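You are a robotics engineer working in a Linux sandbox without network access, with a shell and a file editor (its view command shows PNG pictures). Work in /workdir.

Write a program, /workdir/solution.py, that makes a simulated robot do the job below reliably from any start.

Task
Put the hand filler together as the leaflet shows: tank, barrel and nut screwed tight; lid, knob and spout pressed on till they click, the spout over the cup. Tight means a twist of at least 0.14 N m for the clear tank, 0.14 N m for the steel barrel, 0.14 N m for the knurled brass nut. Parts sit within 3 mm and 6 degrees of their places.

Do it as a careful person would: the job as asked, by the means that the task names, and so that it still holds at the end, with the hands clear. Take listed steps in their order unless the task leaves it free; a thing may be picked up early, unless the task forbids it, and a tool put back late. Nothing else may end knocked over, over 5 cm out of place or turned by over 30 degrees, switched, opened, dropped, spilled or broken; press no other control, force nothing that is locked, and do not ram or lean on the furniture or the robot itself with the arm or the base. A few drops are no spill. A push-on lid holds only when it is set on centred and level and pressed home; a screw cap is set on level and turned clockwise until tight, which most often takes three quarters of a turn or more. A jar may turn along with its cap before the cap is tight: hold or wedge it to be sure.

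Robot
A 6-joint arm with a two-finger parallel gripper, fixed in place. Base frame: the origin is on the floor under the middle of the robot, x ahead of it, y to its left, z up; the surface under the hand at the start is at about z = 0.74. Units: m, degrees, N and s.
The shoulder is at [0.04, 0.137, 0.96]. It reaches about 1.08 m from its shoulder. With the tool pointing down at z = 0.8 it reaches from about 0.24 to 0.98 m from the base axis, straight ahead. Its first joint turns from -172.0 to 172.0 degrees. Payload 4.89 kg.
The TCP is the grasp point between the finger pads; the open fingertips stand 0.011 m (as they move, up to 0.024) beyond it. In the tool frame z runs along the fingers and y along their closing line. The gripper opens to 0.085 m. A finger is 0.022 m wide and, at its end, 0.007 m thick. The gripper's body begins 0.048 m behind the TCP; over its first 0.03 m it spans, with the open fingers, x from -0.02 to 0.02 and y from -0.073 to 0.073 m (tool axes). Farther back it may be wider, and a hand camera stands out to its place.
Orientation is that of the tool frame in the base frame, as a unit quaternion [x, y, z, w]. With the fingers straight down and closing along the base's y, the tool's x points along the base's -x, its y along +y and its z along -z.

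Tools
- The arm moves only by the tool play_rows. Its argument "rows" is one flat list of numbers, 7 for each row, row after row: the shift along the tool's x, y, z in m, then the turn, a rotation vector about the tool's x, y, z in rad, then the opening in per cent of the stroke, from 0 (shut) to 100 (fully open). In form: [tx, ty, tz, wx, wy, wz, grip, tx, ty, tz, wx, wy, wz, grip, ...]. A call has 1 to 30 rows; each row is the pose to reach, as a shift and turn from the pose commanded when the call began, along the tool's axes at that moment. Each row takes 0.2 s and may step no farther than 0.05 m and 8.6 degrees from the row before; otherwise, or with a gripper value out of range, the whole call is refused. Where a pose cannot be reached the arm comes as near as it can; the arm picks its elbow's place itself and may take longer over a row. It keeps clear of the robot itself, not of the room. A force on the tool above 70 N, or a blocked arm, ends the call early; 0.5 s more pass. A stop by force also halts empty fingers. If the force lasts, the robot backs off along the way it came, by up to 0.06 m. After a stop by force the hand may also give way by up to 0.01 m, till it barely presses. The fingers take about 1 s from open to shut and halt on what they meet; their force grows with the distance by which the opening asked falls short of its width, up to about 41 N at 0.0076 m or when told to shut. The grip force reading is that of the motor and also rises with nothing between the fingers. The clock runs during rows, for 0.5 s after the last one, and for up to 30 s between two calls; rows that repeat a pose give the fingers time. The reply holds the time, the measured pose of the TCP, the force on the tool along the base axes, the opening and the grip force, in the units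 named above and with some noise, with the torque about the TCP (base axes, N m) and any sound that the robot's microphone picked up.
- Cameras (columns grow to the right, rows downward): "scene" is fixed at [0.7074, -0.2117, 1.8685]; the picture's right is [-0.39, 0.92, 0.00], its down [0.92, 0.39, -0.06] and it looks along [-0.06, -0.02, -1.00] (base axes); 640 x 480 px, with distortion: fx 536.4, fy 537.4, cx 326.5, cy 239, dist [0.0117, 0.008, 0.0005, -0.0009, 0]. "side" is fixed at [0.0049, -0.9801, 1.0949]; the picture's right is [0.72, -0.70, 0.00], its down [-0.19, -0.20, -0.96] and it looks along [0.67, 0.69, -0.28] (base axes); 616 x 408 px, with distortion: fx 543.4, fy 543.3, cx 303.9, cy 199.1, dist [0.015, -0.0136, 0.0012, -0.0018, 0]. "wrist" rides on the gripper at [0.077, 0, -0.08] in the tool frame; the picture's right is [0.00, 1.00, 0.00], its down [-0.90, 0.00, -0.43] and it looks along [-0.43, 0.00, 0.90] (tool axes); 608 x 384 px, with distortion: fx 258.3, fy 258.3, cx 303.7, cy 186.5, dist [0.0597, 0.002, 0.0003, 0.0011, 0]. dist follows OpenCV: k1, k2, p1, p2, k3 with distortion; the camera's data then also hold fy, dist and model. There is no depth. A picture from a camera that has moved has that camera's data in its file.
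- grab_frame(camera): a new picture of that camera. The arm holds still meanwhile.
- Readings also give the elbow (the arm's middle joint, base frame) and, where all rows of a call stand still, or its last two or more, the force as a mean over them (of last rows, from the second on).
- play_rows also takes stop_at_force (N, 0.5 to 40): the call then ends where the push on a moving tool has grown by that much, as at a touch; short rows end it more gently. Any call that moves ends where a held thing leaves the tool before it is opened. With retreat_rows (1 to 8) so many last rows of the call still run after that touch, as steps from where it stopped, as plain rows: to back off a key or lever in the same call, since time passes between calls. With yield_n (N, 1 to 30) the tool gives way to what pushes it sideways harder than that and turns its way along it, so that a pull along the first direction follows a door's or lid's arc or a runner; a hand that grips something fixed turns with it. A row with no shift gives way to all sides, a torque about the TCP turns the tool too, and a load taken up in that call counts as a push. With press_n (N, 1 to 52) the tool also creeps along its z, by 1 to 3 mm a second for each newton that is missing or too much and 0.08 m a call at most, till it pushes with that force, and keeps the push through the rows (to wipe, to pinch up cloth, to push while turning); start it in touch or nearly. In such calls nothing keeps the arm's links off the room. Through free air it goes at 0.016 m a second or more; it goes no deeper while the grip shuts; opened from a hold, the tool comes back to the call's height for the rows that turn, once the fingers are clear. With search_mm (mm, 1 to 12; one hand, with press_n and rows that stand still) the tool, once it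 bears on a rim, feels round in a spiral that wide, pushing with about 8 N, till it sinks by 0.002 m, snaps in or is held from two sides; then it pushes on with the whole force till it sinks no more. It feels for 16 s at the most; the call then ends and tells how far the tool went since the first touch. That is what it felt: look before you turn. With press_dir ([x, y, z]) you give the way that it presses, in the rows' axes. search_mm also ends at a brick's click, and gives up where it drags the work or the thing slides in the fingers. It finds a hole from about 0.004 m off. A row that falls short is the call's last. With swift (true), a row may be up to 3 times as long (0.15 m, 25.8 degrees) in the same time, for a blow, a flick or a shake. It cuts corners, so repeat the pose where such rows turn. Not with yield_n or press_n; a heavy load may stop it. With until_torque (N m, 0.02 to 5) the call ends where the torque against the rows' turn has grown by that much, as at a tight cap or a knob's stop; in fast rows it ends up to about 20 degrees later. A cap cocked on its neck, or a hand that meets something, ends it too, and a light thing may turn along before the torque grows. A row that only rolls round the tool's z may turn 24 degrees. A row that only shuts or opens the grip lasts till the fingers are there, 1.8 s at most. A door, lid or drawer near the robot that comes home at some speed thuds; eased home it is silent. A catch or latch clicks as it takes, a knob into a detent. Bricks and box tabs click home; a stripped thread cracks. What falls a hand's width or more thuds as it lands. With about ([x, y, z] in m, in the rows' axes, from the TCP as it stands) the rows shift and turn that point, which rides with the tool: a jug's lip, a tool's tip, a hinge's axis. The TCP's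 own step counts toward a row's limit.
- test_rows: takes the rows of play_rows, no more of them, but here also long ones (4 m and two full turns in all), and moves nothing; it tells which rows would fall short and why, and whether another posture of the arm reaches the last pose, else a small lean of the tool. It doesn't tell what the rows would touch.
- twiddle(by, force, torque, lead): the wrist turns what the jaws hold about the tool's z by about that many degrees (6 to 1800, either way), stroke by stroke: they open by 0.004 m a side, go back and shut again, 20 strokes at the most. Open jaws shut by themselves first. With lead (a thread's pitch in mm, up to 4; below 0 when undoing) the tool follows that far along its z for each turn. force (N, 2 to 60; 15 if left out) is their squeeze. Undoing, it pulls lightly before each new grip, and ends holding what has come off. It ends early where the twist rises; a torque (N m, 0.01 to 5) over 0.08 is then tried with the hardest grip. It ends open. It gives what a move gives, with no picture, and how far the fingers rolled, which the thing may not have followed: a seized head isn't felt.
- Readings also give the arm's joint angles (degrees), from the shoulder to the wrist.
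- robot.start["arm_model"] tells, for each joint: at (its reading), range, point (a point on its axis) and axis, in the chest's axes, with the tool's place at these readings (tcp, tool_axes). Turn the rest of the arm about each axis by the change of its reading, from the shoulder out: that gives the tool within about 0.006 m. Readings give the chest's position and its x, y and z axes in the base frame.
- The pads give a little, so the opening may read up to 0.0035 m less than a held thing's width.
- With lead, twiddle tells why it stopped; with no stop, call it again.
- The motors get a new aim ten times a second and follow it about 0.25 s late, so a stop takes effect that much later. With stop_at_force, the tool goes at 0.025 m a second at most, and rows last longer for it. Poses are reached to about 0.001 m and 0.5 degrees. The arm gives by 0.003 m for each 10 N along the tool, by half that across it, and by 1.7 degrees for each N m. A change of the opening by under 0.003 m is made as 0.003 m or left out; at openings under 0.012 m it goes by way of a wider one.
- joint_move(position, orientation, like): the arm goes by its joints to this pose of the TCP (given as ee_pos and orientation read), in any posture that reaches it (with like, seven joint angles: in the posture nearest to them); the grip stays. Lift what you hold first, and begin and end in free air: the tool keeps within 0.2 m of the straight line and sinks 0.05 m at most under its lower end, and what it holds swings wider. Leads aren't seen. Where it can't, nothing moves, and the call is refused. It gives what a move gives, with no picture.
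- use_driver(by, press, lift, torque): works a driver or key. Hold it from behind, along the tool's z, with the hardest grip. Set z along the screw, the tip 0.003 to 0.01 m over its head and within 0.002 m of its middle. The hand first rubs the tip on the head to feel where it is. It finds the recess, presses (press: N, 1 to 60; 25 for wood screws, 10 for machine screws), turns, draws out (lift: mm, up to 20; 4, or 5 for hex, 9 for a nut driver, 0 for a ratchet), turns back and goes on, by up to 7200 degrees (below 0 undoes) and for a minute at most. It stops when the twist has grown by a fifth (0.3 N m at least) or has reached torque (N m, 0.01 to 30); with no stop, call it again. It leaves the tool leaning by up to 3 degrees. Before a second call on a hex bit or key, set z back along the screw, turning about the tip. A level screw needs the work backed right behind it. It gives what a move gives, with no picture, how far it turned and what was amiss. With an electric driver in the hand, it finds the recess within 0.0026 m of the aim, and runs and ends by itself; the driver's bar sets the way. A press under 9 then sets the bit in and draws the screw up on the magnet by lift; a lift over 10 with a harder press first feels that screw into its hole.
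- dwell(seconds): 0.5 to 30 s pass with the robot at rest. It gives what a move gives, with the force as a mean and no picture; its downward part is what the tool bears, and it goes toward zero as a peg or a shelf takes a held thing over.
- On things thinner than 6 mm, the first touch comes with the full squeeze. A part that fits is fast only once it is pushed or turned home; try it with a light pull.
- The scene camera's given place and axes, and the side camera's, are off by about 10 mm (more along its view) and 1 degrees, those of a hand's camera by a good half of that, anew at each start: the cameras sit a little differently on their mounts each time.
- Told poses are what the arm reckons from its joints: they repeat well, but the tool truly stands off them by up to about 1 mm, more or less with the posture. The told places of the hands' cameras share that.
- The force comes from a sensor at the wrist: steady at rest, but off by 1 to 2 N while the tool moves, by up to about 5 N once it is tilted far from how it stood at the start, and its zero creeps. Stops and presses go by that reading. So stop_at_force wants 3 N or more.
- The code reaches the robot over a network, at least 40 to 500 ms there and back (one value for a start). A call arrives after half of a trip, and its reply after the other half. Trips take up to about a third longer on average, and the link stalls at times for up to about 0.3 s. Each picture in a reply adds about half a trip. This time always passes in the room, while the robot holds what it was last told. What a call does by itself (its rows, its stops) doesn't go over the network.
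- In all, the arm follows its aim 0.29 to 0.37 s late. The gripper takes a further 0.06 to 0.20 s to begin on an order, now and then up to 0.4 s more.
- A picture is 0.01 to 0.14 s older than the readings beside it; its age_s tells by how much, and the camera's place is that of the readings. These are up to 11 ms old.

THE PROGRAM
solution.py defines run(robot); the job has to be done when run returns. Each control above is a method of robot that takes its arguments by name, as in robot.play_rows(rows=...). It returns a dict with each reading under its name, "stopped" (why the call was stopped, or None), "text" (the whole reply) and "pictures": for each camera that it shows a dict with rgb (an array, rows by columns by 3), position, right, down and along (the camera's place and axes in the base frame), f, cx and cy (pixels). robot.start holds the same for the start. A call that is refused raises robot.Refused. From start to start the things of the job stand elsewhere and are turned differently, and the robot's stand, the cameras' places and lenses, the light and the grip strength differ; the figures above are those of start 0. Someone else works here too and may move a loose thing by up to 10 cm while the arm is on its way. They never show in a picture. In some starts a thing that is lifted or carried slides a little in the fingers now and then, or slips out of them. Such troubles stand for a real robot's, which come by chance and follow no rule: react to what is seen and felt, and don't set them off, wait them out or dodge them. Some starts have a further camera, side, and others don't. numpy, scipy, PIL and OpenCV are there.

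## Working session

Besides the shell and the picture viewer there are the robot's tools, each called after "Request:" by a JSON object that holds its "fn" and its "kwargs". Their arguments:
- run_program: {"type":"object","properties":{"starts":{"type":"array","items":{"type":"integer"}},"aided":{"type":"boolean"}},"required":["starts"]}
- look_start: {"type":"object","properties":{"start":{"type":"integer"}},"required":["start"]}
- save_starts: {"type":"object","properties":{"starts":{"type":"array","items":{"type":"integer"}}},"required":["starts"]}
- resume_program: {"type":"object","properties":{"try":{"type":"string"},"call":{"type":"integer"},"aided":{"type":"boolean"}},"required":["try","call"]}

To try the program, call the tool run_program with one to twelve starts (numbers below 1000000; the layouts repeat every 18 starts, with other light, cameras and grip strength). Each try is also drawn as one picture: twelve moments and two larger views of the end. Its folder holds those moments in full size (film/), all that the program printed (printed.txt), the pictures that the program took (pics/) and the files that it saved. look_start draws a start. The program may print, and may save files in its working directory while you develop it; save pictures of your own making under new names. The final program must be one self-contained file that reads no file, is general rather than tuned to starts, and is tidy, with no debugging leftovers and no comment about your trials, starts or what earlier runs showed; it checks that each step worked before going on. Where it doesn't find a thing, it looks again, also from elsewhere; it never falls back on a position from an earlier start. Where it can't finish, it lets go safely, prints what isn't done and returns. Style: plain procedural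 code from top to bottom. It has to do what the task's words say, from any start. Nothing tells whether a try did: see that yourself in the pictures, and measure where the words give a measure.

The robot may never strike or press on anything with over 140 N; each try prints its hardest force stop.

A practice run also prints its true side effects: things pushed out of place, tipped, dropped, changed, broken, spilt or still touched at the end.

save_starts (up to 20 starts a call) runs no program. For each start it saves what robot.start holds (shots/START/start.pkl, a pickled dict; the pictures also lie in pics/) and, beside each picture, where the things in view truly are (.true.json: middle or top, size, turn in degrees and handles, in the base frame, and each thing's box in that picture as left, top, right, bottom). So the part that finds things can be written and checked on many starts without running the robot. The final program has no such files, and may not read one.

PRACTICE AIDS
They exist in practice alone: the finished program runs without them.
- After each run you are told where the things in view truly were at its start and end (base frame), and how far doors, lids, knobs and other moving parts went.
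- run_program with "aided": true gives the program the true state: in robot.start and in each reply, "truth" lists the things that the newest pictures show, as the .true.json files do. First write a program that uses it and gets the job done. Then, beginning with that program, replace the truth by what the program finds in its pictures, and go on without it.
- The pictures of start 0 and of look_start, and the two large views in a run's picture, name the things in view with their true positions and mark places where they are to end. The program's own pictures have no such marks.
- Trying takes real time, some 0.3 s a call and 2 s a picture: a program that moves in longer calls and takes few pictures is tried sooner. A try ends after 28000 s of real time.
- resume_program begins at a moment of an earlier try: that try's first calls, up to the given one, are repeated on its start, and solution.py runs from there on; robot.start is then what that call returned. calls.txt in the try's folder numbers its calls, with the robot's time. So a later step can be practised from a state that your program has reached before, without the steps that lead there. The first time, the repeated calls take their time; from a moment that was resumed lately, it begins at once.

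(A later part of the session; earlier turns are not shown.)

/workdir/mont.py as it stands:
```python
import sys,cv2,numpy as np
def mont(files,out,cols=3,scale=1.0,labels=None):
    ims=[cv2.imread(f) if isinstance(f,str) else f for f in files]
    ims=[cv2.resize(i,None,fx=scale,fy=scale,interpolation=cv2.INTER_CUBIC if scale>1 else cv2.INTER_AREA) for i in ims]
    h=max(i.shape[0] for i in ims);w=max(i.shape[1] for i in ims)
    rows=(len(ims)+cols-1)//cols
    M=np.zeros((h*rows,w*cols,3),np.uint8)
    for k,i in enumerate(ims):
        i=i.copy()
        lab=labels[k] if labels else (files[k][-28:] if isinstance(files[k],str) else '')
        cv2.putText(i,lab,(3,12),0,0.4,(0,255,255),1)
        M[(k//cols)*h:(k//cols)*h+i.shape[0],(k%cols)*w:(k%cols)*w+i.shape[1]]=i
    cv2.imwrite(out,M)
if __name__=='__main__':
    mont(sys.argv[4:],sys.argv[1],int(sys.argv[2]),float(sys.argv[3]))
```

View /workdir/v/a.png

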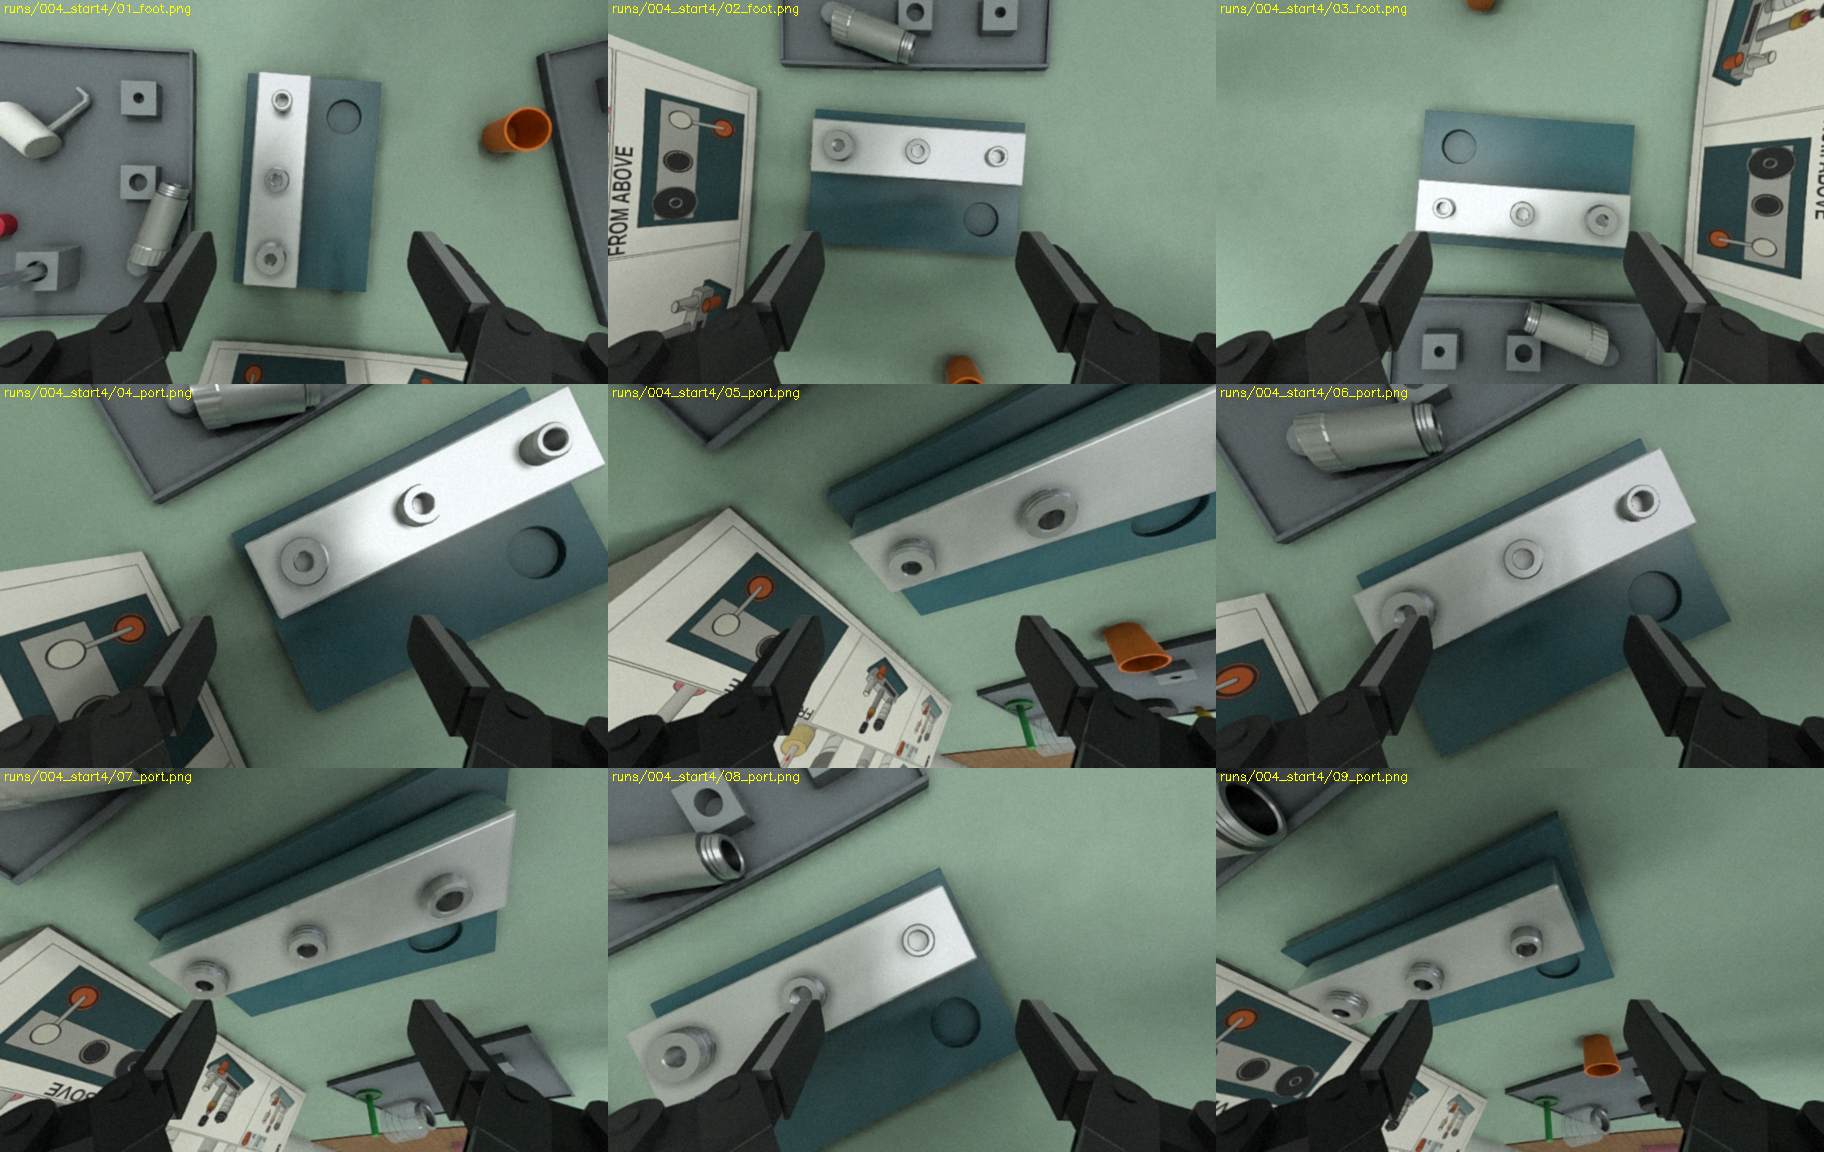

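View /workdir/v/b.png

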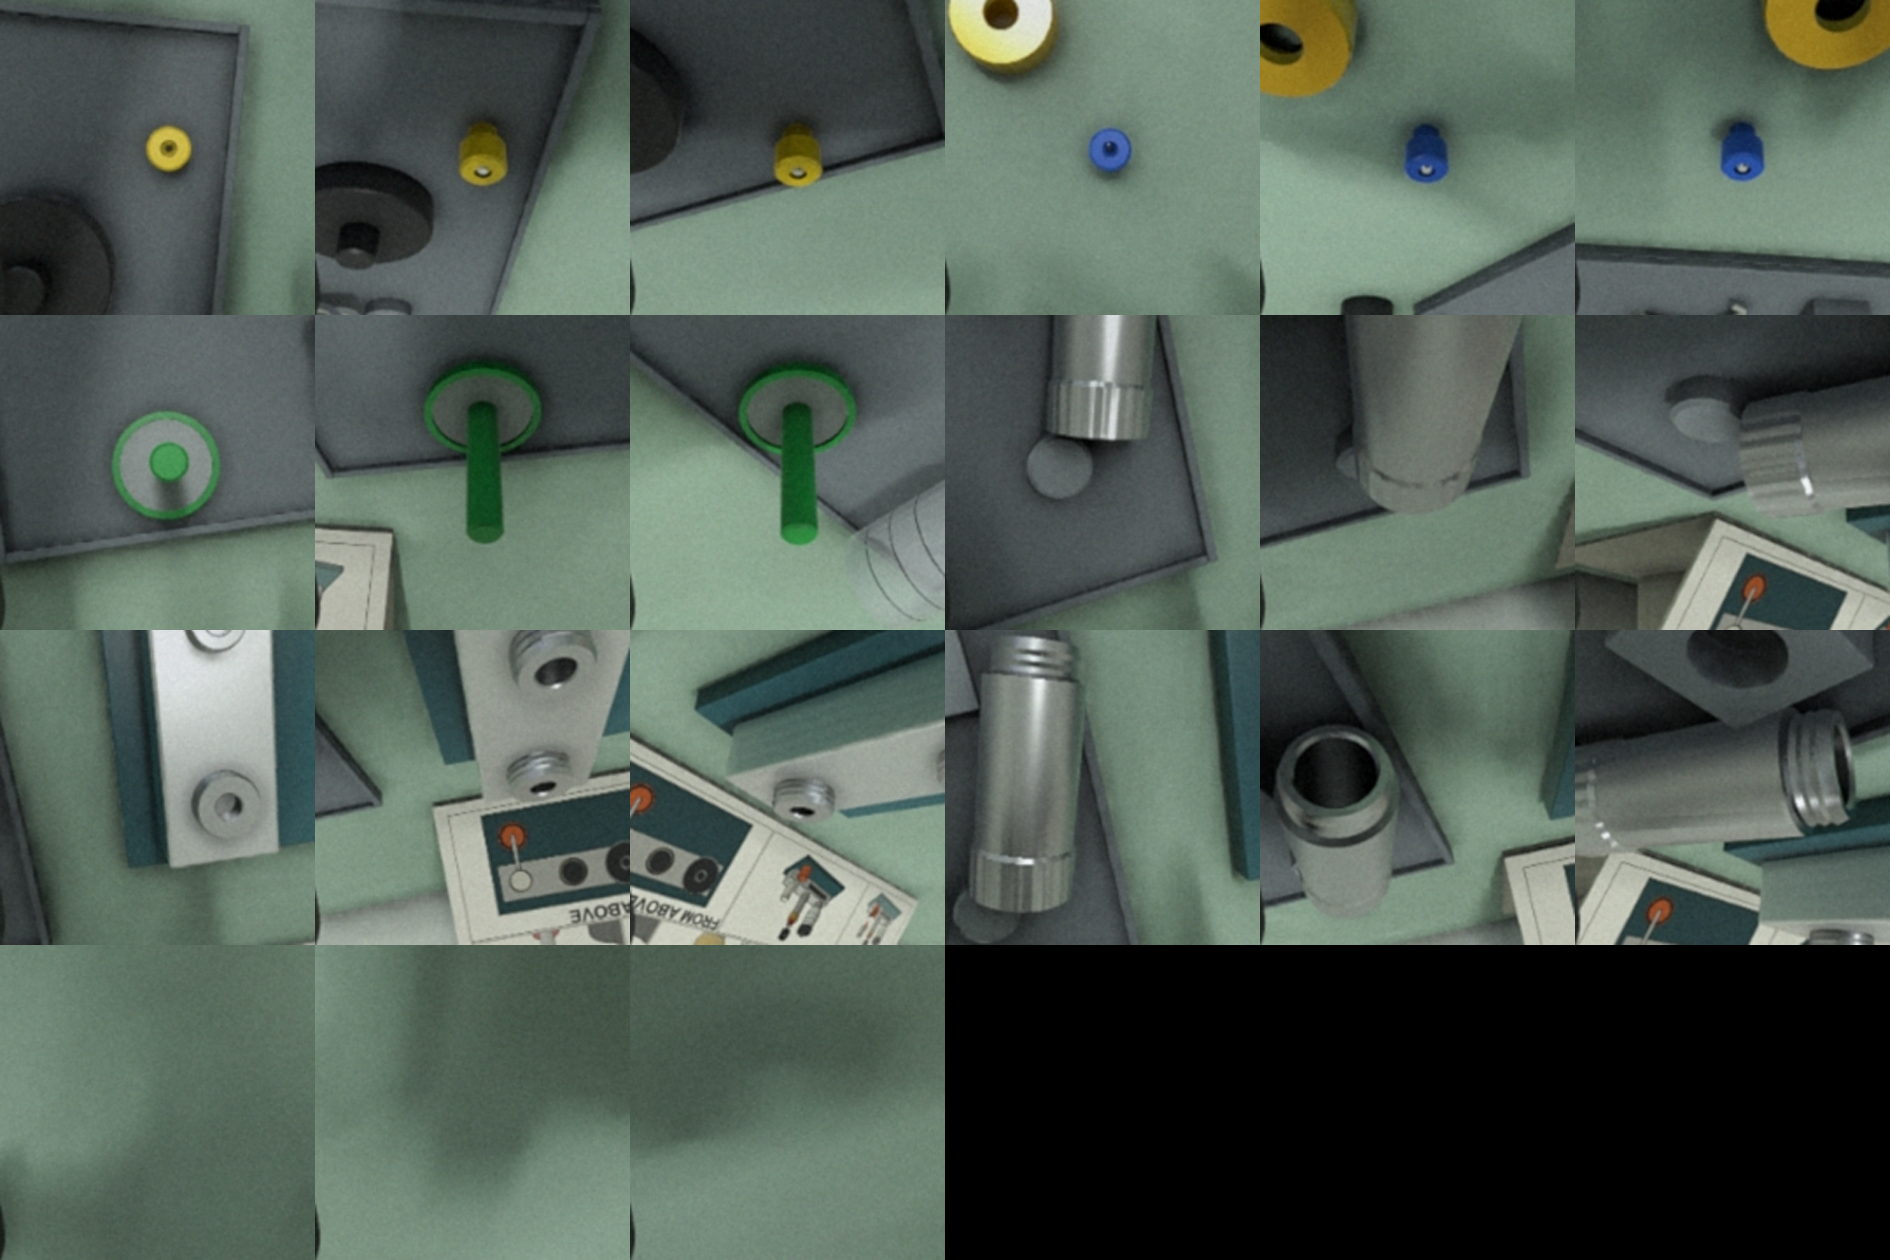

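View /workdir/v/c.png

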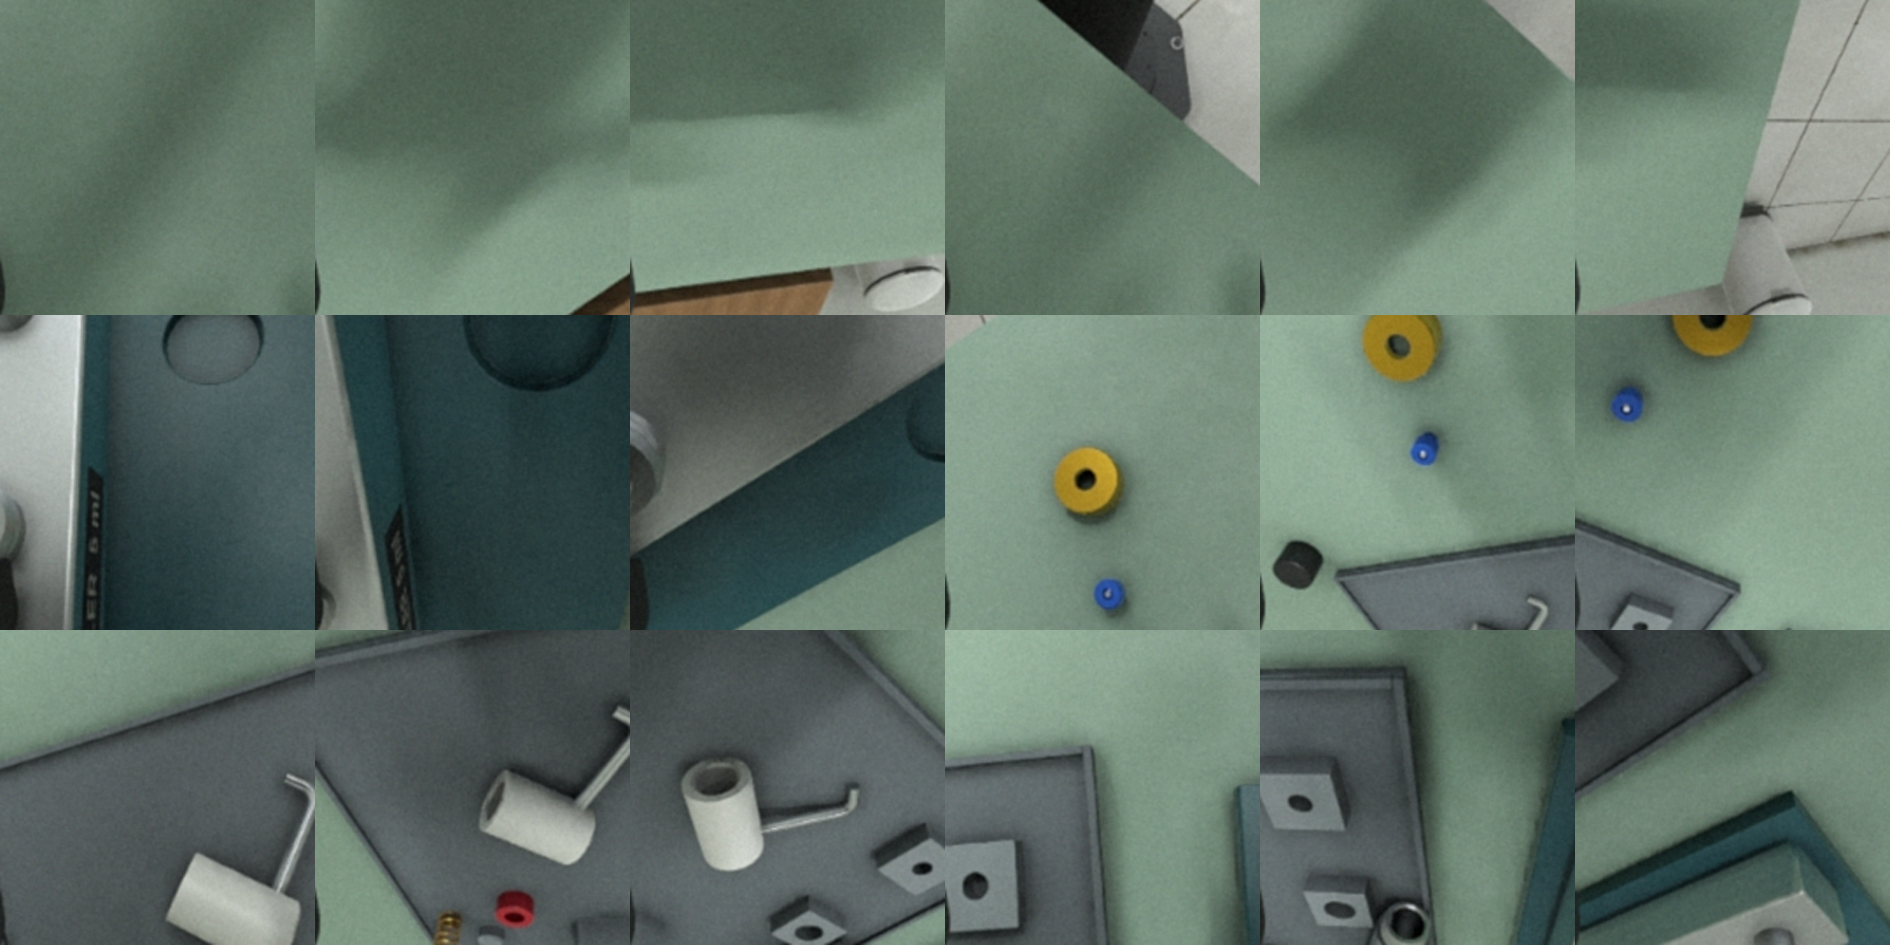

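```bash
cd /workdir; cat runs/004_start4/printed.txt | head; python3 - <<'E'
import pickle,glob,numpy as np
np.set_printoptions(precision=4,suppress=True,linewidth=200)
for f in sorted(glob.glob('runs/004_start4/[0-9]*.pkl'))[14:26]:
    d=pickle.load(open(f,'rb')); print(f[-25:],d['p'],d['position']+d['along']*0.14,d['along'],repr(d['text'][:100]))
E
sed -n 55,90p runs/004_start4/calls.txt
```

```text
_start4/15_blue_valve.pkl [ 0.3865 -0.5614  0.8112] [ 0.391  -0.561   0.7612] [ 0.7667  0.0798 -0.637 ] 'taken'
rt4/16_green_strainer.pkl [0.7764 0.0471 0.8359] [0.7413 0.0451 0.8004] [-0.0014  0.0039 -1.    ] 'taken'
rt4/17_green_strainer.pkl [0.7216 0.0436 0.8378] [0.7262 0.0437 0.788 ] [ 0.77    0.0477 -0.6362] 'taken'
rt4/18_green_strainer.pkl [0.7324 0.0268 0.8377] [0.7344 0.0311 0.7879] [ 0.3488  0.6888 -0.6355] 'taken'
tart4/19_brass_spring.pkl [ 0.749  -0.4888  0.814 ] [ 0.7251 -0.4745  0.7724] [ 0.2508  0.1092 -0.9619] 'taken'
tart4/20_brass_spring.pkl [ 0.7112 -0.4771  0.8051] [ 0.7279 -0.4729  0.7579] [ 0.878  -0.1623 -0.4502] 'taken'
tart4/21_brass_spring.pkl [ 0.7132 -0.4811  0.805 ] [ 0.7289 -0.473   0.7585] [ 0.6937  0.5881 -0.416 ] 'taken'
/004_start4/22_piston.pkl [ 0.7099 -0.3884  0.87  ] [ 0.6853 -0.3775  0.8278] [ 0.2512  0.1071 -0.9619] 'taken'
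/004_start4/23_piston.pkl [ 0.647  -0.3749  0.852 ] [ 0.6635 -0.3703  0.8048] [ 0.8952 -0.0838 -0.4378] 'taken'
/004_start4/24_piston.pkl [ 0.6574 -0.4047  0.8511] [ 0.673  -0.3959  0.8044] [ 0.6405  0.6422 -0.4212] 'taken'
art4/25_red_stop_ring.pkl [ 0.7119 -0.4511  0.8097] [ 0.6875 -0.4378  0.7679] [ 0.2508  0.1081 -0.962 ] 'taken'
art4/26_red_stop_ring.pkl [ 0.6639 -0.437   0.7974] [ 0.6805 -0.4327  0.7501] [ 0.8844 -0.1382 -0.4457] 'taken'
55 78.2 s play_rows
56 78.3 s grab_frame
57 79.4 s play_rows
58 81.9 s play_rows
59 83.1 s play_rows
60 83.2 s grab_frame
61 84.5 s play_rows
62 89.6 s play_rows
63 91.9 s play_rows
64 92.0 s grab_frame
65 93.2 s play_rows
66 95.4 s play_rows
67 96.7 s play_rows
68 96.8 s grab_frame
69 97.9 s play_rows
70 100.4 s play_rows
71 101.6 s play_rows
72 101.7 s grab_frame
73 103.0 s play_rows
74 106.6 s play_rows
75 108.1 s play_rows
76 108.2 s grab_frame
77 109.4 s play_rows
78 111.7 s play_rows
79 112.9 s play_rows
80 113.0 s grab_frame
81 114.1 s play_rows
82 116.6 s play_rows
83 117.9 s play_rows
84 118.0 s grab_frame
85 119.3 s play_rows
86 122.1 s play_rows
87 123.4 s play_rows
88 123.5 s grab_frame
89 124.6 s play_rows
90 126.9 s play_rows
```

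```bash
cd /workdir; cat > dev/kin.py <<'E'
import numpy as np
from scipy.spatial.transform import Rotation as Rot
BASE=np.array([0.06,0.0,0.96]); UPPER,FORE,SIDE,WRIST,HAND=0.425,0.392,0.134,0.0998,0.2421
FLIP=np.diag([-1.,1.,-1.])
LOW=np.radians([-168,-93,8,-64,12,-172]); HIGH=np.radians([168,110,160,271,168,172])
def forward(q):
    q=np.atleast_2d(q); phi=q[:,1]+q[:,2]-q[:,3]
    Rz=Rot.from_euler('z',q[:,:1]).as_matrix()
    R=Rz@Rot.from_euler('YXZ',np.c_[phi,np.pi/2-q[:,4],-q[:,5]]).as_matrix()@FLIP
    x=UPPER*np.sin(q[:,1])+FORE*np.sin(q[:,1]+q[:,2])+WRIST*np.cos(phi)
    z=UPPER*np.cos(q[:,1])+FORE*np.cos(q[:,1]+q[:,2])-WRIST*np.sin(phi)
    W=BASE+np.einsum('nij,nj->ni',Rz,np.c_[x,0*x+SIDE,z])
    return W+HAND*R[:,:,2],R
def inverse(p,R):
    p=np.atleast_2d(p); R=R.reshape(-1,3,3)
    W=p-HAND*R[:,:,2]-BASE; rho=np.maximum(np.hypot(W[:,0],W[:,1]),SIDE+1e-6)
    q1=np.arctan2(W[:,1],W[:,0])-np.arcsin(SIDE/rho)
    M=Rot.from_euler('z',-q1[:,None]).as_matrix()@R@FLIP
    phi=np.arctan2(M[:,0,2],M[:,2,2])
    x=np.sqrt(rho**2-SIDE**2)-WRIST*np.cos(phi); z=W[:,2]+WRIST*np.sin(phi)
    q3=np.arccos(np.clip((x*x+z*z-UPPER**2-FORE**2)/(2*UPPER*FORE),-1,1))
    q2=np.arctan2(x,z)-np.arctan2(FORE*np.sin(q3),UPPER+FORE*np.cos(q3))
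    q=np.c_[q1,q2,q3,q2+q3-phi,np.pi/2+np.arcsin(np.clip(M[:,1,2],-1,1)),-np.arctan2(M[:,1,0],M[:,1,1])]
    return q,np.all((q>LOW)&(q<HIGH),axis=1)
E
python3 - <<'E'
import sys;sys.path.insert(0,'dev')
from kin import *
import pickle
np.set_printoptions(precision=4,suppress=True,linewidth=200)
for s in (0,3,4,8,17):
    d=pickle.load(open(f'shots/{s}/start.pkl','rb'))
    q=np.radians(np.delete(d['arm_model']['at'],2)); p,R=forward(q)
    print(p-d['ee_pos'],np.degrees(inverse(np.array(d['ee_pos']),Rot.from_quat(d['orientation']).as_matrix())[0]-q))
for p,q in [([0.872,-0.4131,0.9848],[-41.2, 47.2, 60.2, 136.8, 68.2, -33.6]),([0.8451,-0.1112,0.9145],[-21.2, 36.4, 92.9, 163.7, 78.8, -16.0])]:
    P,R=forward(np.radians(q)); print(P-p,Rot.from_matrix(R).as_quat(),np.degrees(inverse(P,R)[0]))
E
```

```text
[[-0.0003  0.0002  0.0001]] [[-0.025   0.0512 -0.0426 -0.0381 -0.     -0.0105]]
[[-0.0001 -0.0003 -0.    ]] [[-0.0357  0.0473 -0.0616 -0.0443 -0.05   -0.0457]]
[[-0.      0.0001  0.    ]] [[-0.0071  0.0243 -0.0339 -0.0396 -0.01   -0.0071]]
[[-0.0001  0.0003  0.    ]] [[ 0.0005  0.0737 -0.0865 -0.0722  0.0034 -0.014 ]]
[[-0.      0.0001 -0.0001]] [[ 0.0047 -0.0007 -0.0133  0.0004  0.0067 -0.0053]]
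[[ 0.     -0.0002 -0.0001]] [[ 0.0151  0.9509 -0.006   0.309 ]] [[-41.2  47.2  60.2 136.8  68.2 -33.6]]
[[ 0.0002  0.0008 -0.0003]] [[ 0.0143  0.951  -0.0055  0.3087]] [[-21.2  36.4  92.9 163.7  78.8 -16. ]]
```

Request:
{"fn": "save_starts", "kwargs": {"starts": [18,19,20,21,22,23,24,25,26,27,28,29,30,31,32,33,34,35]}}

```text
shots/18: start.pkl, pics/000_scene.true.json, pics/000_wrist.true.json, pics/000_side.true.json
shots/19: start.pkl, pics/000_scene.true.json, pics/000_wrist.true.json, pics/000_side.true.json
shots/20: start.pkl, pics/000_scene.true.json, pics/000_wrist.true.json, pics/000_side.true.json
shots/21: start.pkl, pics/000_scene.true.json, pics/000_wrist.true.json, pics/000_side.true.json
shots/22: start.pkl, pics/000_scene.true.json, pics/000_wrist.true.json, pics/000_side.true.json
shots/23: start.pkl, pics/000_scene.true.json, pics/000_wrist.true.json, pics/000_side.true.json
shots/24: start.pkl, pics/000_scene.true.json, pics/000_wrist.true.json, pics/000_side.true.json
shots/25: start.pkl, pics/000_scene.true.json, pics/000_wrist.true.json, pics/000_side.true.json
shots/26: start.pkl, pics/000_scene.true.json, pics/000_wrist.true.json, pics/000_side.true.json
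shots/27: start.pkl, pics/000_scene.true.json, pics/000_wrist.true.json, pics/000_side.true.json
shots/28: start.pkl, pics/000_scene.true.json, pics/000_wrist.true.json, pics/000_side.true.json
shots/29: start.pkl, pics/000_scene.true.json, pics/000_wrist.true.json, pics/000_side.true.json
shots/30: start.pkl, pics/000_scene.true.json, pics/000_wrist.true.json, pics/000_side.true.json
shots/31: start.pkl, pics/000_scene.true.json, pics/000_wrist.true.json, pics/000_side.true.json
shots/32: start.pkl, pics/000_scene.true.json, pics/000_wrist.true.json, pics/000_side.true.json
shots/33: start.pkl, pics/000_scene.true.json, pics/000_wrist.true.json, pics/000_side.true.json
shots/34: start.pkl, pics/000_scene.true.json, pics/000_wrist.true.json, pics/000_side.true.json
shots/35: start.pkl, pics/000_scene.true.json, pics/000_wrist.true.json, pics/000_side.true.json
```

```bash
cd /workdir; python3 - <<'E'
import json,glob,collections,pickle,numpy as np
np.set_printoptions(precision=3,suppress=True,linewidth=200)
def T(s):
    D={}
    for f in glob.glob(f'shots/{s}/pics/*.true.json'):
        for t in json.load(open(f))['things']: D[t['name']]=t
    return D
for s in range(18):
    a,b=T(s),T(s+18)
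    d=pickle.load(open(f'shots/{s+18}/start.pkl','rb'));d0=pickle.load(open(f'shots/{s}/start.pkl','rb'))
    print(s,max(np.abs(np.array(a[n]['centre'])-b[n]['centre']).max() for n in a if n in b),[n for n in b if n not in a],list(d['pictures']),d['ee_pos'],d0['ee_pos'],d['pictures']['scene']['position'],d0['pictures']['scene']['position'])
E
python3 mont.py v/a.png 6 0.5 shots/{18..35}/pics/000_scene.png
```

```text
0 0.0 [] ['scene', 'wrist', 'side'] [0.5985, 0.0932, 1.0568] [0.5218, 0.2033, 1.0424] [ 0.407 -0.572  1.816] [ 0.707 -0.212  1.869]
1 0.0010000000000000009 ['filler parts board'] ['scene', 'wrist', 'side'] [0.125, 0.4546, 1.0798] [0.5322, 0.1753, 1.035] [0.508 0.29  1.811] [0.475 0.19  1.831]
2 0.0010000000000000009 ['filler fittings board'] ['scene', 'wrist', 'side'] [0.5463, 0.169, 1.048] [0.27, 0.354, 1.0564] [0.485 0.057 1.816] [0.355 0.108 1.829]
3 0.0 [] ['scene', 'wrist', 'side'] [0.0772, 0.4286, 1.0797] [-0.0327, 0.5083, 1.046] [0.387 0.304 1.843] [0.296 0.444 1.859]
4 0.0 ['filler parts board'] ['scene', 'wrist', 'side'] [0.5604, 0.0037, 1.0475] [0.5335, -0.355, 1.0276] [ 0.316 -0.549  1.795] [ 0.813 -0.643  2.146]
5 0.0 [] ['scene', 'wrist', 'side'] [0.3485, -0.2545, 0.9939] [0.5703, -0.122, 1.0424] [ 0.638 -0.36   1.815] [ 0.809 -0.126  2.143]
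6 0.0 [] ['scene', 'wrist', 'side'] [0.3938, 0.3567, 1.0512] [-0.0626, 0.474, 1.0768] [0.384 0.355 1.784] [0.41  0.642 1.821]
7 0.0010000000000000009 [] ['scene', 'wrist', 'side'] [0.4949, -0.2168, 1.0871] [0.5509, -0.2675, 1.0026] [ 0.754 -0.395  1.853] [ 0.261 -0.365  2.159]
8 0.0010000000000000009 ['filler parts board'] ['scene', 'wrist', 'side'] [0.4581, -0.1938, 1.0309] [0.3964, -0.3932, 1.0809] [ 0.099 -0.419  2.21 ] [0.293 0.143 1.897]
9 0.0010000000000000009 [] ['scene', 'wrist', 'side'] [0.4536, -0.2003, 1.0691] [0.6308, 0.0213, 1.0953] [ 0.703 -0.319  1.863] [ 0.206 -0.343  1.789]
10 0.0 ['filler parts board', 'hand filler leaflet'] ['scene', 'wrist', 'side'] [0.5576, 0.0564, 0.9923] [0.3022, -0.3387, 1.0027] [ 0.37  -0.427  1.768] [ 0.21  -0.203  1.749]
11 0.0 [] ['scene', 'wrist', 'side'] [0.332, -0.4879, 1.004] [0.2488, -0.5026, 1.0945] [ 0.407 -0.295  1.768] [ 0.244 -0.458  1.74 ]
12 0.0 [] ['scene', 'wrist', 'side'] [0.211, -0.3776, 1.0073] [0.3623, -0.3269, 0.9976] [ 0.295 -0.182  1.795] [ 0.653 -0.095  1.824]
13 0.0 [] ['scene', 'wrist', 'side'] [0.5607, -0.0472, 1.0007] [0.5522, 0.0971, 0.9999] [0.818 0.179 1.835] [0.584 0.024 1.816]
14 0.0 [] ['scene', 'wrist', 'side'] [0.6143, 0.0425, 0.9946] [0.5347, 0.1882, 1.0842] [ 0.476 -0.328  1.799] [ 0.419 -0.047  1.791]
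15 0.0 [] ['scene', 'wrist', 'side'] [0.6287, 0.046, 1.0741] [0.5345, 0.0295, 1.0957] [ 0.611 -0.524  1.843] [ 0.184 -0.527  2.151]
16 0.0010000000000000009 ['filler parts board', 'hand filler leaflet'] ['scene', 'wrist', 'side'] [0.216, 0.5507, 1.027] [0.5431, 0.1733, 1.0028] [0.179 0.688 1.817] [0.292 0.274 1.847]
17 0.0 ['filler parts board'] ['scene', 'wrist', 'side'] [0.5579, -0.0561, 1.0869] [0.2295, -0.604, 1.018] [ 0.384 -0.395  1.777] [ 0.332 -0.397  1.803]
```

View /workdir/v/a.png

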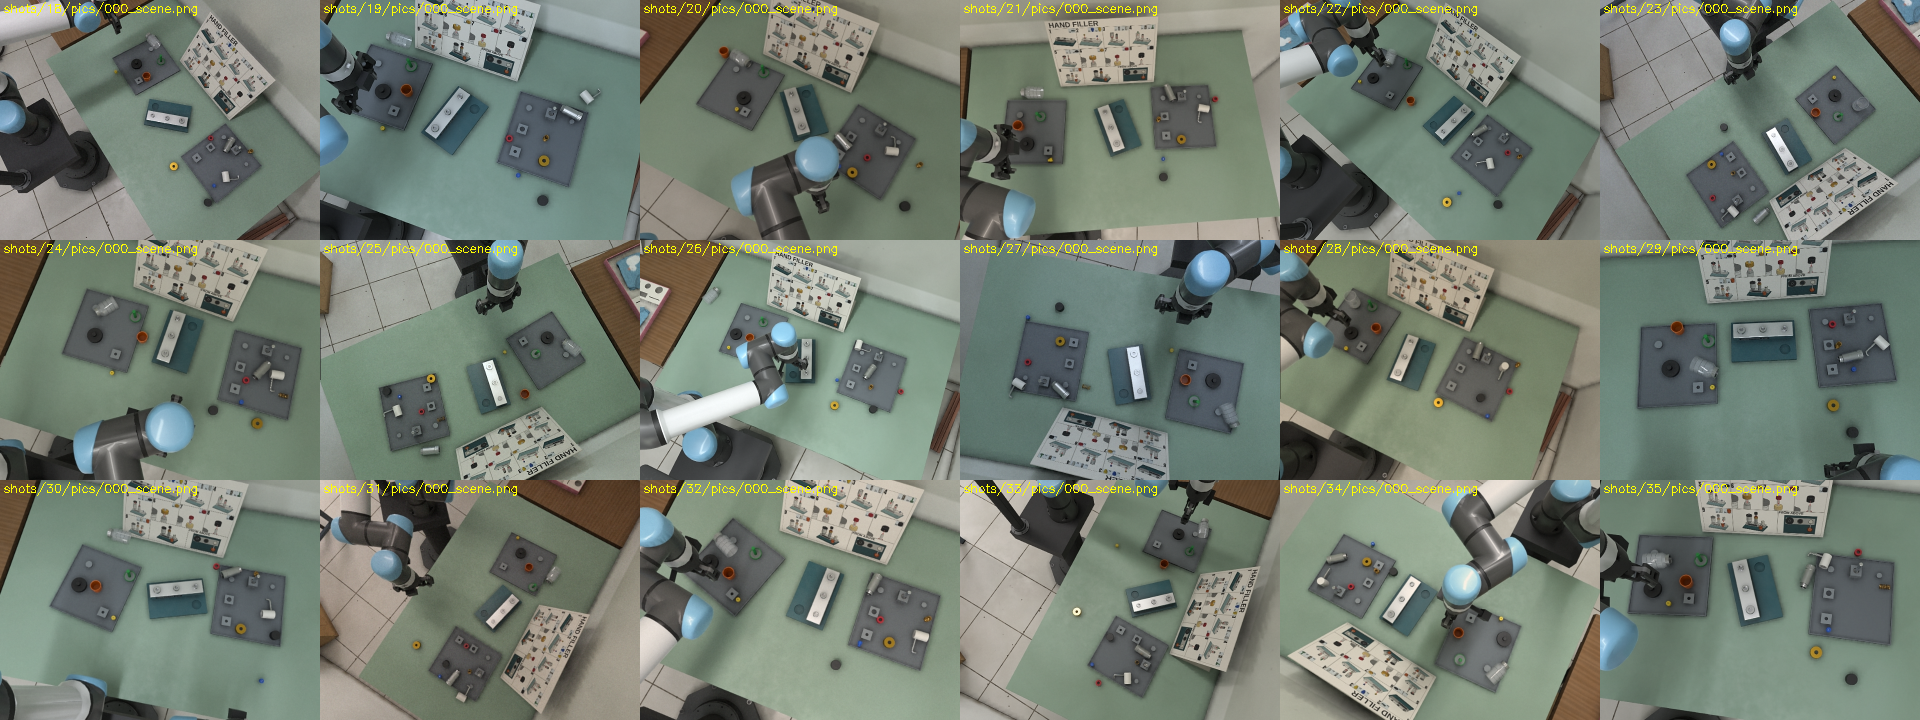

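```bash
cd /workdir; cat > dev/lib1.py <<'E'
import cv2, pickle, time
np.set_printoptions(precision=4,suppress=True,linewidth=200)
S={}
def note(r):
    if 'ee_pos' in r: S['r']=r; S['p']=np.array(r['ee_pos']); S['R']=Rot.from_quat(r['orientation']).as_matrix()
    if 'truth' in r:
        for t in r['truth']: S['T'][t['name']]=t
    return r
def begin(robot):
    S['robot']=robot; S['T']={}; note(robot.start); S['cp']=S['p'].copy(); S['cR']=S['R'].copy(); S['g']=100*min(1,robot.start['finger_gap']/0.085)
    S['n']=0
def rz(a): return Rot.from_euler('z',a,degrees=True).as_matrix()
def down(yaw=0,pitch=0,roll=0):
    return rz(yaw)@Rot.from_euler('YX',[-pitch,roll],degrees=True).as_matrix()@FLIP
def ang(A,B): return np.degrees(Rot.from_matrix(A.T@B).magnitude())
def drive(P,g=None,**kw):
    g=S['g'] if g is None else g
    for i in range(0,len(P),30):
        rows=[]
        for q,Q in P[i:i+30]:
            rows+=list(S['cR'].T@(q-S['cp']))+list(Rot.from_matrix(S['cR'].T@Q).as_rotvec())+[g]
        r=note(S['robot'].play_rows(rows=[float(x) for x in rows],**kw))
        S['cp'],S['cR']=q,Q; S['g']=g
        if r['stopped'] or np.linalg.norm(S['p']-q)>0.015 or ang(S['R'],Q)>3:
            print('STOPPED',r['stopped'],S['p'],q,ang(S['R'],Q)); S['cp'],S['cR']=S['p'].copy(),S['R'].copy(); break
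    return r
def seg(p0,R0,p,R,step=0.045,turn=8.0):
    w=Rot.from_matrix(R0.T@R).as_rotvec()
    n=int(max(1,np.ceil(np.linalg.norm(p-p0)/step),np.ceil(np.degrees(np.linalg.norm(w))/turn)))
    return [(p0+(p-p0)*k/n,R0@Rot.from_rotvec(w*k/n).as_matrix()) for k in range(1,n+1)]
def move(p=None,R=None,g=None,step=0.045,turn=8.0,hold=1,**kw):
    p=S['cp'] if p is None else np.array(p,float); R=S['cR'] if R is None else R
    return drive(seg(S['cp'],S['cR'],p,R,step,turn)+[(p,R)]*hold,g,**kw)
def jseg(p0,R0,p,R):
    q0=inverse(p0,R0)[0][0]; q1,ok=inverse(p,R)
    assert ok[0],('unreachable',p,np.degrees(q1))
    n=1
    while True:
        P,Q=forward(q0+(q1[0]-q0)*np.linspace(0,1,n+1)[:,None])
        if np.linalg.norm(np.diff(P,axis=0),axis=1).max()<0.046 and max(ang(Q[i],Q[i+1]) for i in range(n))<8.2: break
        n+=1
    return list(zip(P[1:],Q[1:]))
def travel(p,R,g=None,z=0.93,hold=2):
    p=np.array(p,float)
    a=S['cp'].copy(); a[2]=max(a[2],z); b=p.copy(); b[2]=max(b[2],z)
    P=seg(S['cp'],S['cR'],a,S['cR'])+jseg(a,S['cR'],b,R)+seg(b,R,p,R)+[(p,R)]*hold
    return drive(P,g)
def snap(name,cam='wrist'):
    r=note(S['robot'].grab_frame(camera=cam))
    pic=r['pictures'][cam]
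    S['n']+=1
    d=dict(pic); d['p']=S['p']; d['R']=S['R']; d['truth']=r.get('truth'); d['gap']=S['r']['finger_gap']; d['q']=S['r']['joint angles']
    pickle.dump(d,open('%02d_%s.pkl'%(S['n'],name),'wb'))
    return pic
CAMP=np.array([0.077,0,-0.08]); CAMA=np.array([-0.43,0,0.903])
def aim(target,dist,R):
    return np.array(target)-R@CAMA*dist-R@CAMP
def azi(q): return np.degrees(np.arctan2(q[1],q[0]-0.06))
def ok(p,R): return inverse(np.array(p),R)[1][0]
E
cat dev/kin.py dev/lib1.py > solution.py; cat >> solution.py <<'E'
def run(robot):
    begin(robot)
    T=S['T']
    f=T['filler foot']; c=np.array(f['centre']); az=azi(c)
    for da in (45,27,9,-9,-27,-45):
        a=az+da; R=down(a-90,-25.5); p=aim([0.06+0.68*np.cos(np.radians(a)),0.68*np.sin(np.radians(a)),0.74],0.38,R)
        travel(p,R); print(S['p']-p); snap('survey')
    for dy in (-135,-45,45,135):
        R=down(az+dy); p=aim(c,0.24,R); travel(p,R); print(S['p']-p); snap('foot')
    for k in range(3):
        move(S['cp']+p-S['p'],hold=1); print('corr',S['p']-p,ang(S['R'],R))
    for n in ['yellow valve','blue valve','green strainer','brass spring','piston','red stop ring','orange drip cup','clear tank','black tank lid','steel barrel','knurled brass nut','black palm knob','white spout']:
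        t=T[n]; q=np.array(t['centre'])
        yaw=azi(q); first=True
        for pit,dy in ((-20,90),(0,0),(30,-20),(30,50)):
            R=down(yaw+dy,pit); p=aim(q,0.135,R)
            while p[2]<max(t['foot_top_z'][1],0.79)+0.025: p=p-R@CAMA*0.005
            if not ok(p,R): print('skip',n,pit,dy); continue
            travel(p,R,z=0.92 if first else 0.87); first=False
            snap(n.replace(' ','_'))
    move(S['cp']+[0,0,0.1])
E
```

```text
(no output)
```

Request:
{"fn": "run_program", "kwargs": {"starts": [10], "aided": true}}

```text
start 10: the program ran to its end; ended at 245 s after 124 calls; force stops 0; side effects: none; picture: runs/006_start10/film.png
truly, at the start (base frame, m): filler foot middle [0.584, -0.194, 0.766], turned 5.0 degrees; yellow valve middle [0.516, 0.084, 0.755], turned -40.0 degrees; blue valve middle [0.507, -0.572, 0.755], turned -2.0 degrees; green strainer middle [0.739, 0.085, 0.776], turned 16.0 degrees; brass spring middle [0.756, -0.61, 0.765], turned -58.0 degrees; piston middle [0.724, -0.479, 0.789], turned -92.0 degrees; red stop ring middle [0.64, -0.62, 0.746], turned -48.0 degrees; orange drip cup middle [0.649, 0.008, 0.764], turned -126.0 degrees; clear tank middle [0.715, 0.156, 0.788], turned -94.0 degrees; black tank lid middle [0.588, 0.105, 0.759], turned -62.0 degrees; steel barrel middle [0.741, -0.434, 0.763], turned -176.0 degrees; knurled brass nut middle [0.474, -0.372, 0.748], turned -153.0 degrees; black palm knob middle [0.562, -0.52, 0.757], turned 113.0 degrees; white spout middle [0.695, -0.558, 0.768], turned -92.0 degrees; filler fittings board middle [0.639, -0.475, 0.755], turned -92.0 degrees
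truly, at the end (base frame, m): filler foot middle [0.584, -0.194, 0.766], turned 5.0 degrees; yellow valve middle [0.516, 0.084, 0.755], turned -40.0 degrees; blue valve middle [0.507, -0.572, 0.755], turned -2.0 degrees; green strainer middle [0.691, 0.101, 0.776], turned 13.0 degrees; brass spring middle [0.756, -0.609, 0.765], turned -58.0 degrees; piston middle [0.725, -0.479, 0.789], turned -94.0 degrees; red stop ring middle [0.64, -0.62, 0.746], turned -48.0 degrees; orange drip cup middle [0.649, 0.008, 0.764], turned -126.0 degrees; clear tank middle [0.715, 0.156, 0.788], turned -95.0 degrees; black tank lid middle [0.588, 0.105, 0.759], turned -62.0 degrees; steel barrel middle [0.741, -0.43, 0.763], turned 95.0 degrees; knurled brass nut middle [0.474, -0.372, 0.748], turned -153.0 degrees; black palm knob middle [0.562, -0.52, 0.757], turned 113.0 degrees; white spout middle [0.695, -0.558, 0.768], turned -92.0 degrees; filler fittings board middle [0.639, -0.475, 0.755], turned -92.0 degrees
[-0.0005  0.0006  0.0009]
[-0.0002  0.0003  0.0009]
[-0.0006  0.0004  0.0006]
[-0.0008  0.     -0.    ]
[-0.0003  0.0004  0.0004]
[-0.0008  0.0005 -0.0004]
[-0.0003  0.0002  0.0003]
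[-0.0002 -0.      0.0005]
[-0.0004  0.      0.0001]
[-0.      0.0006  0.0001]
corr [-0.0002 -0.0007  0.0003] 0.18664547133417028
corr [-0.      0.0005  0.0003] 0.18664547133417028
corr [-0.0001 -0.0003 -0.0003] 0.18664547133417028
skip brass spring -20 90
skip brass spring 0 0
```

```bash
cd /workdir; cat >> mont.py <<'E'
def pk(f):
    import pickle
    return pickle.load(open(f,'rb'))
E
python3 - <<'E'
import cv2,glob
from mont import mont,pk
fs=sorted(glob.glob('runs/006_start10/[0-9]*.pkl'))
mont([pk(f)['rgb'][:,:,::-1] for f in fs[:9]],'v/a.png',3,1)
ims=[pk(f)['rgb'][106:266,224:384,::-1] for f in fs[10:]]
mont(ims[10:42],'v/b.png',8,1.5,labels=[f[17:-4] for f in fs[20:52]]); mont(ims[42:],'v/c.png',8,1.5)
E
```

```text
(no output)
```

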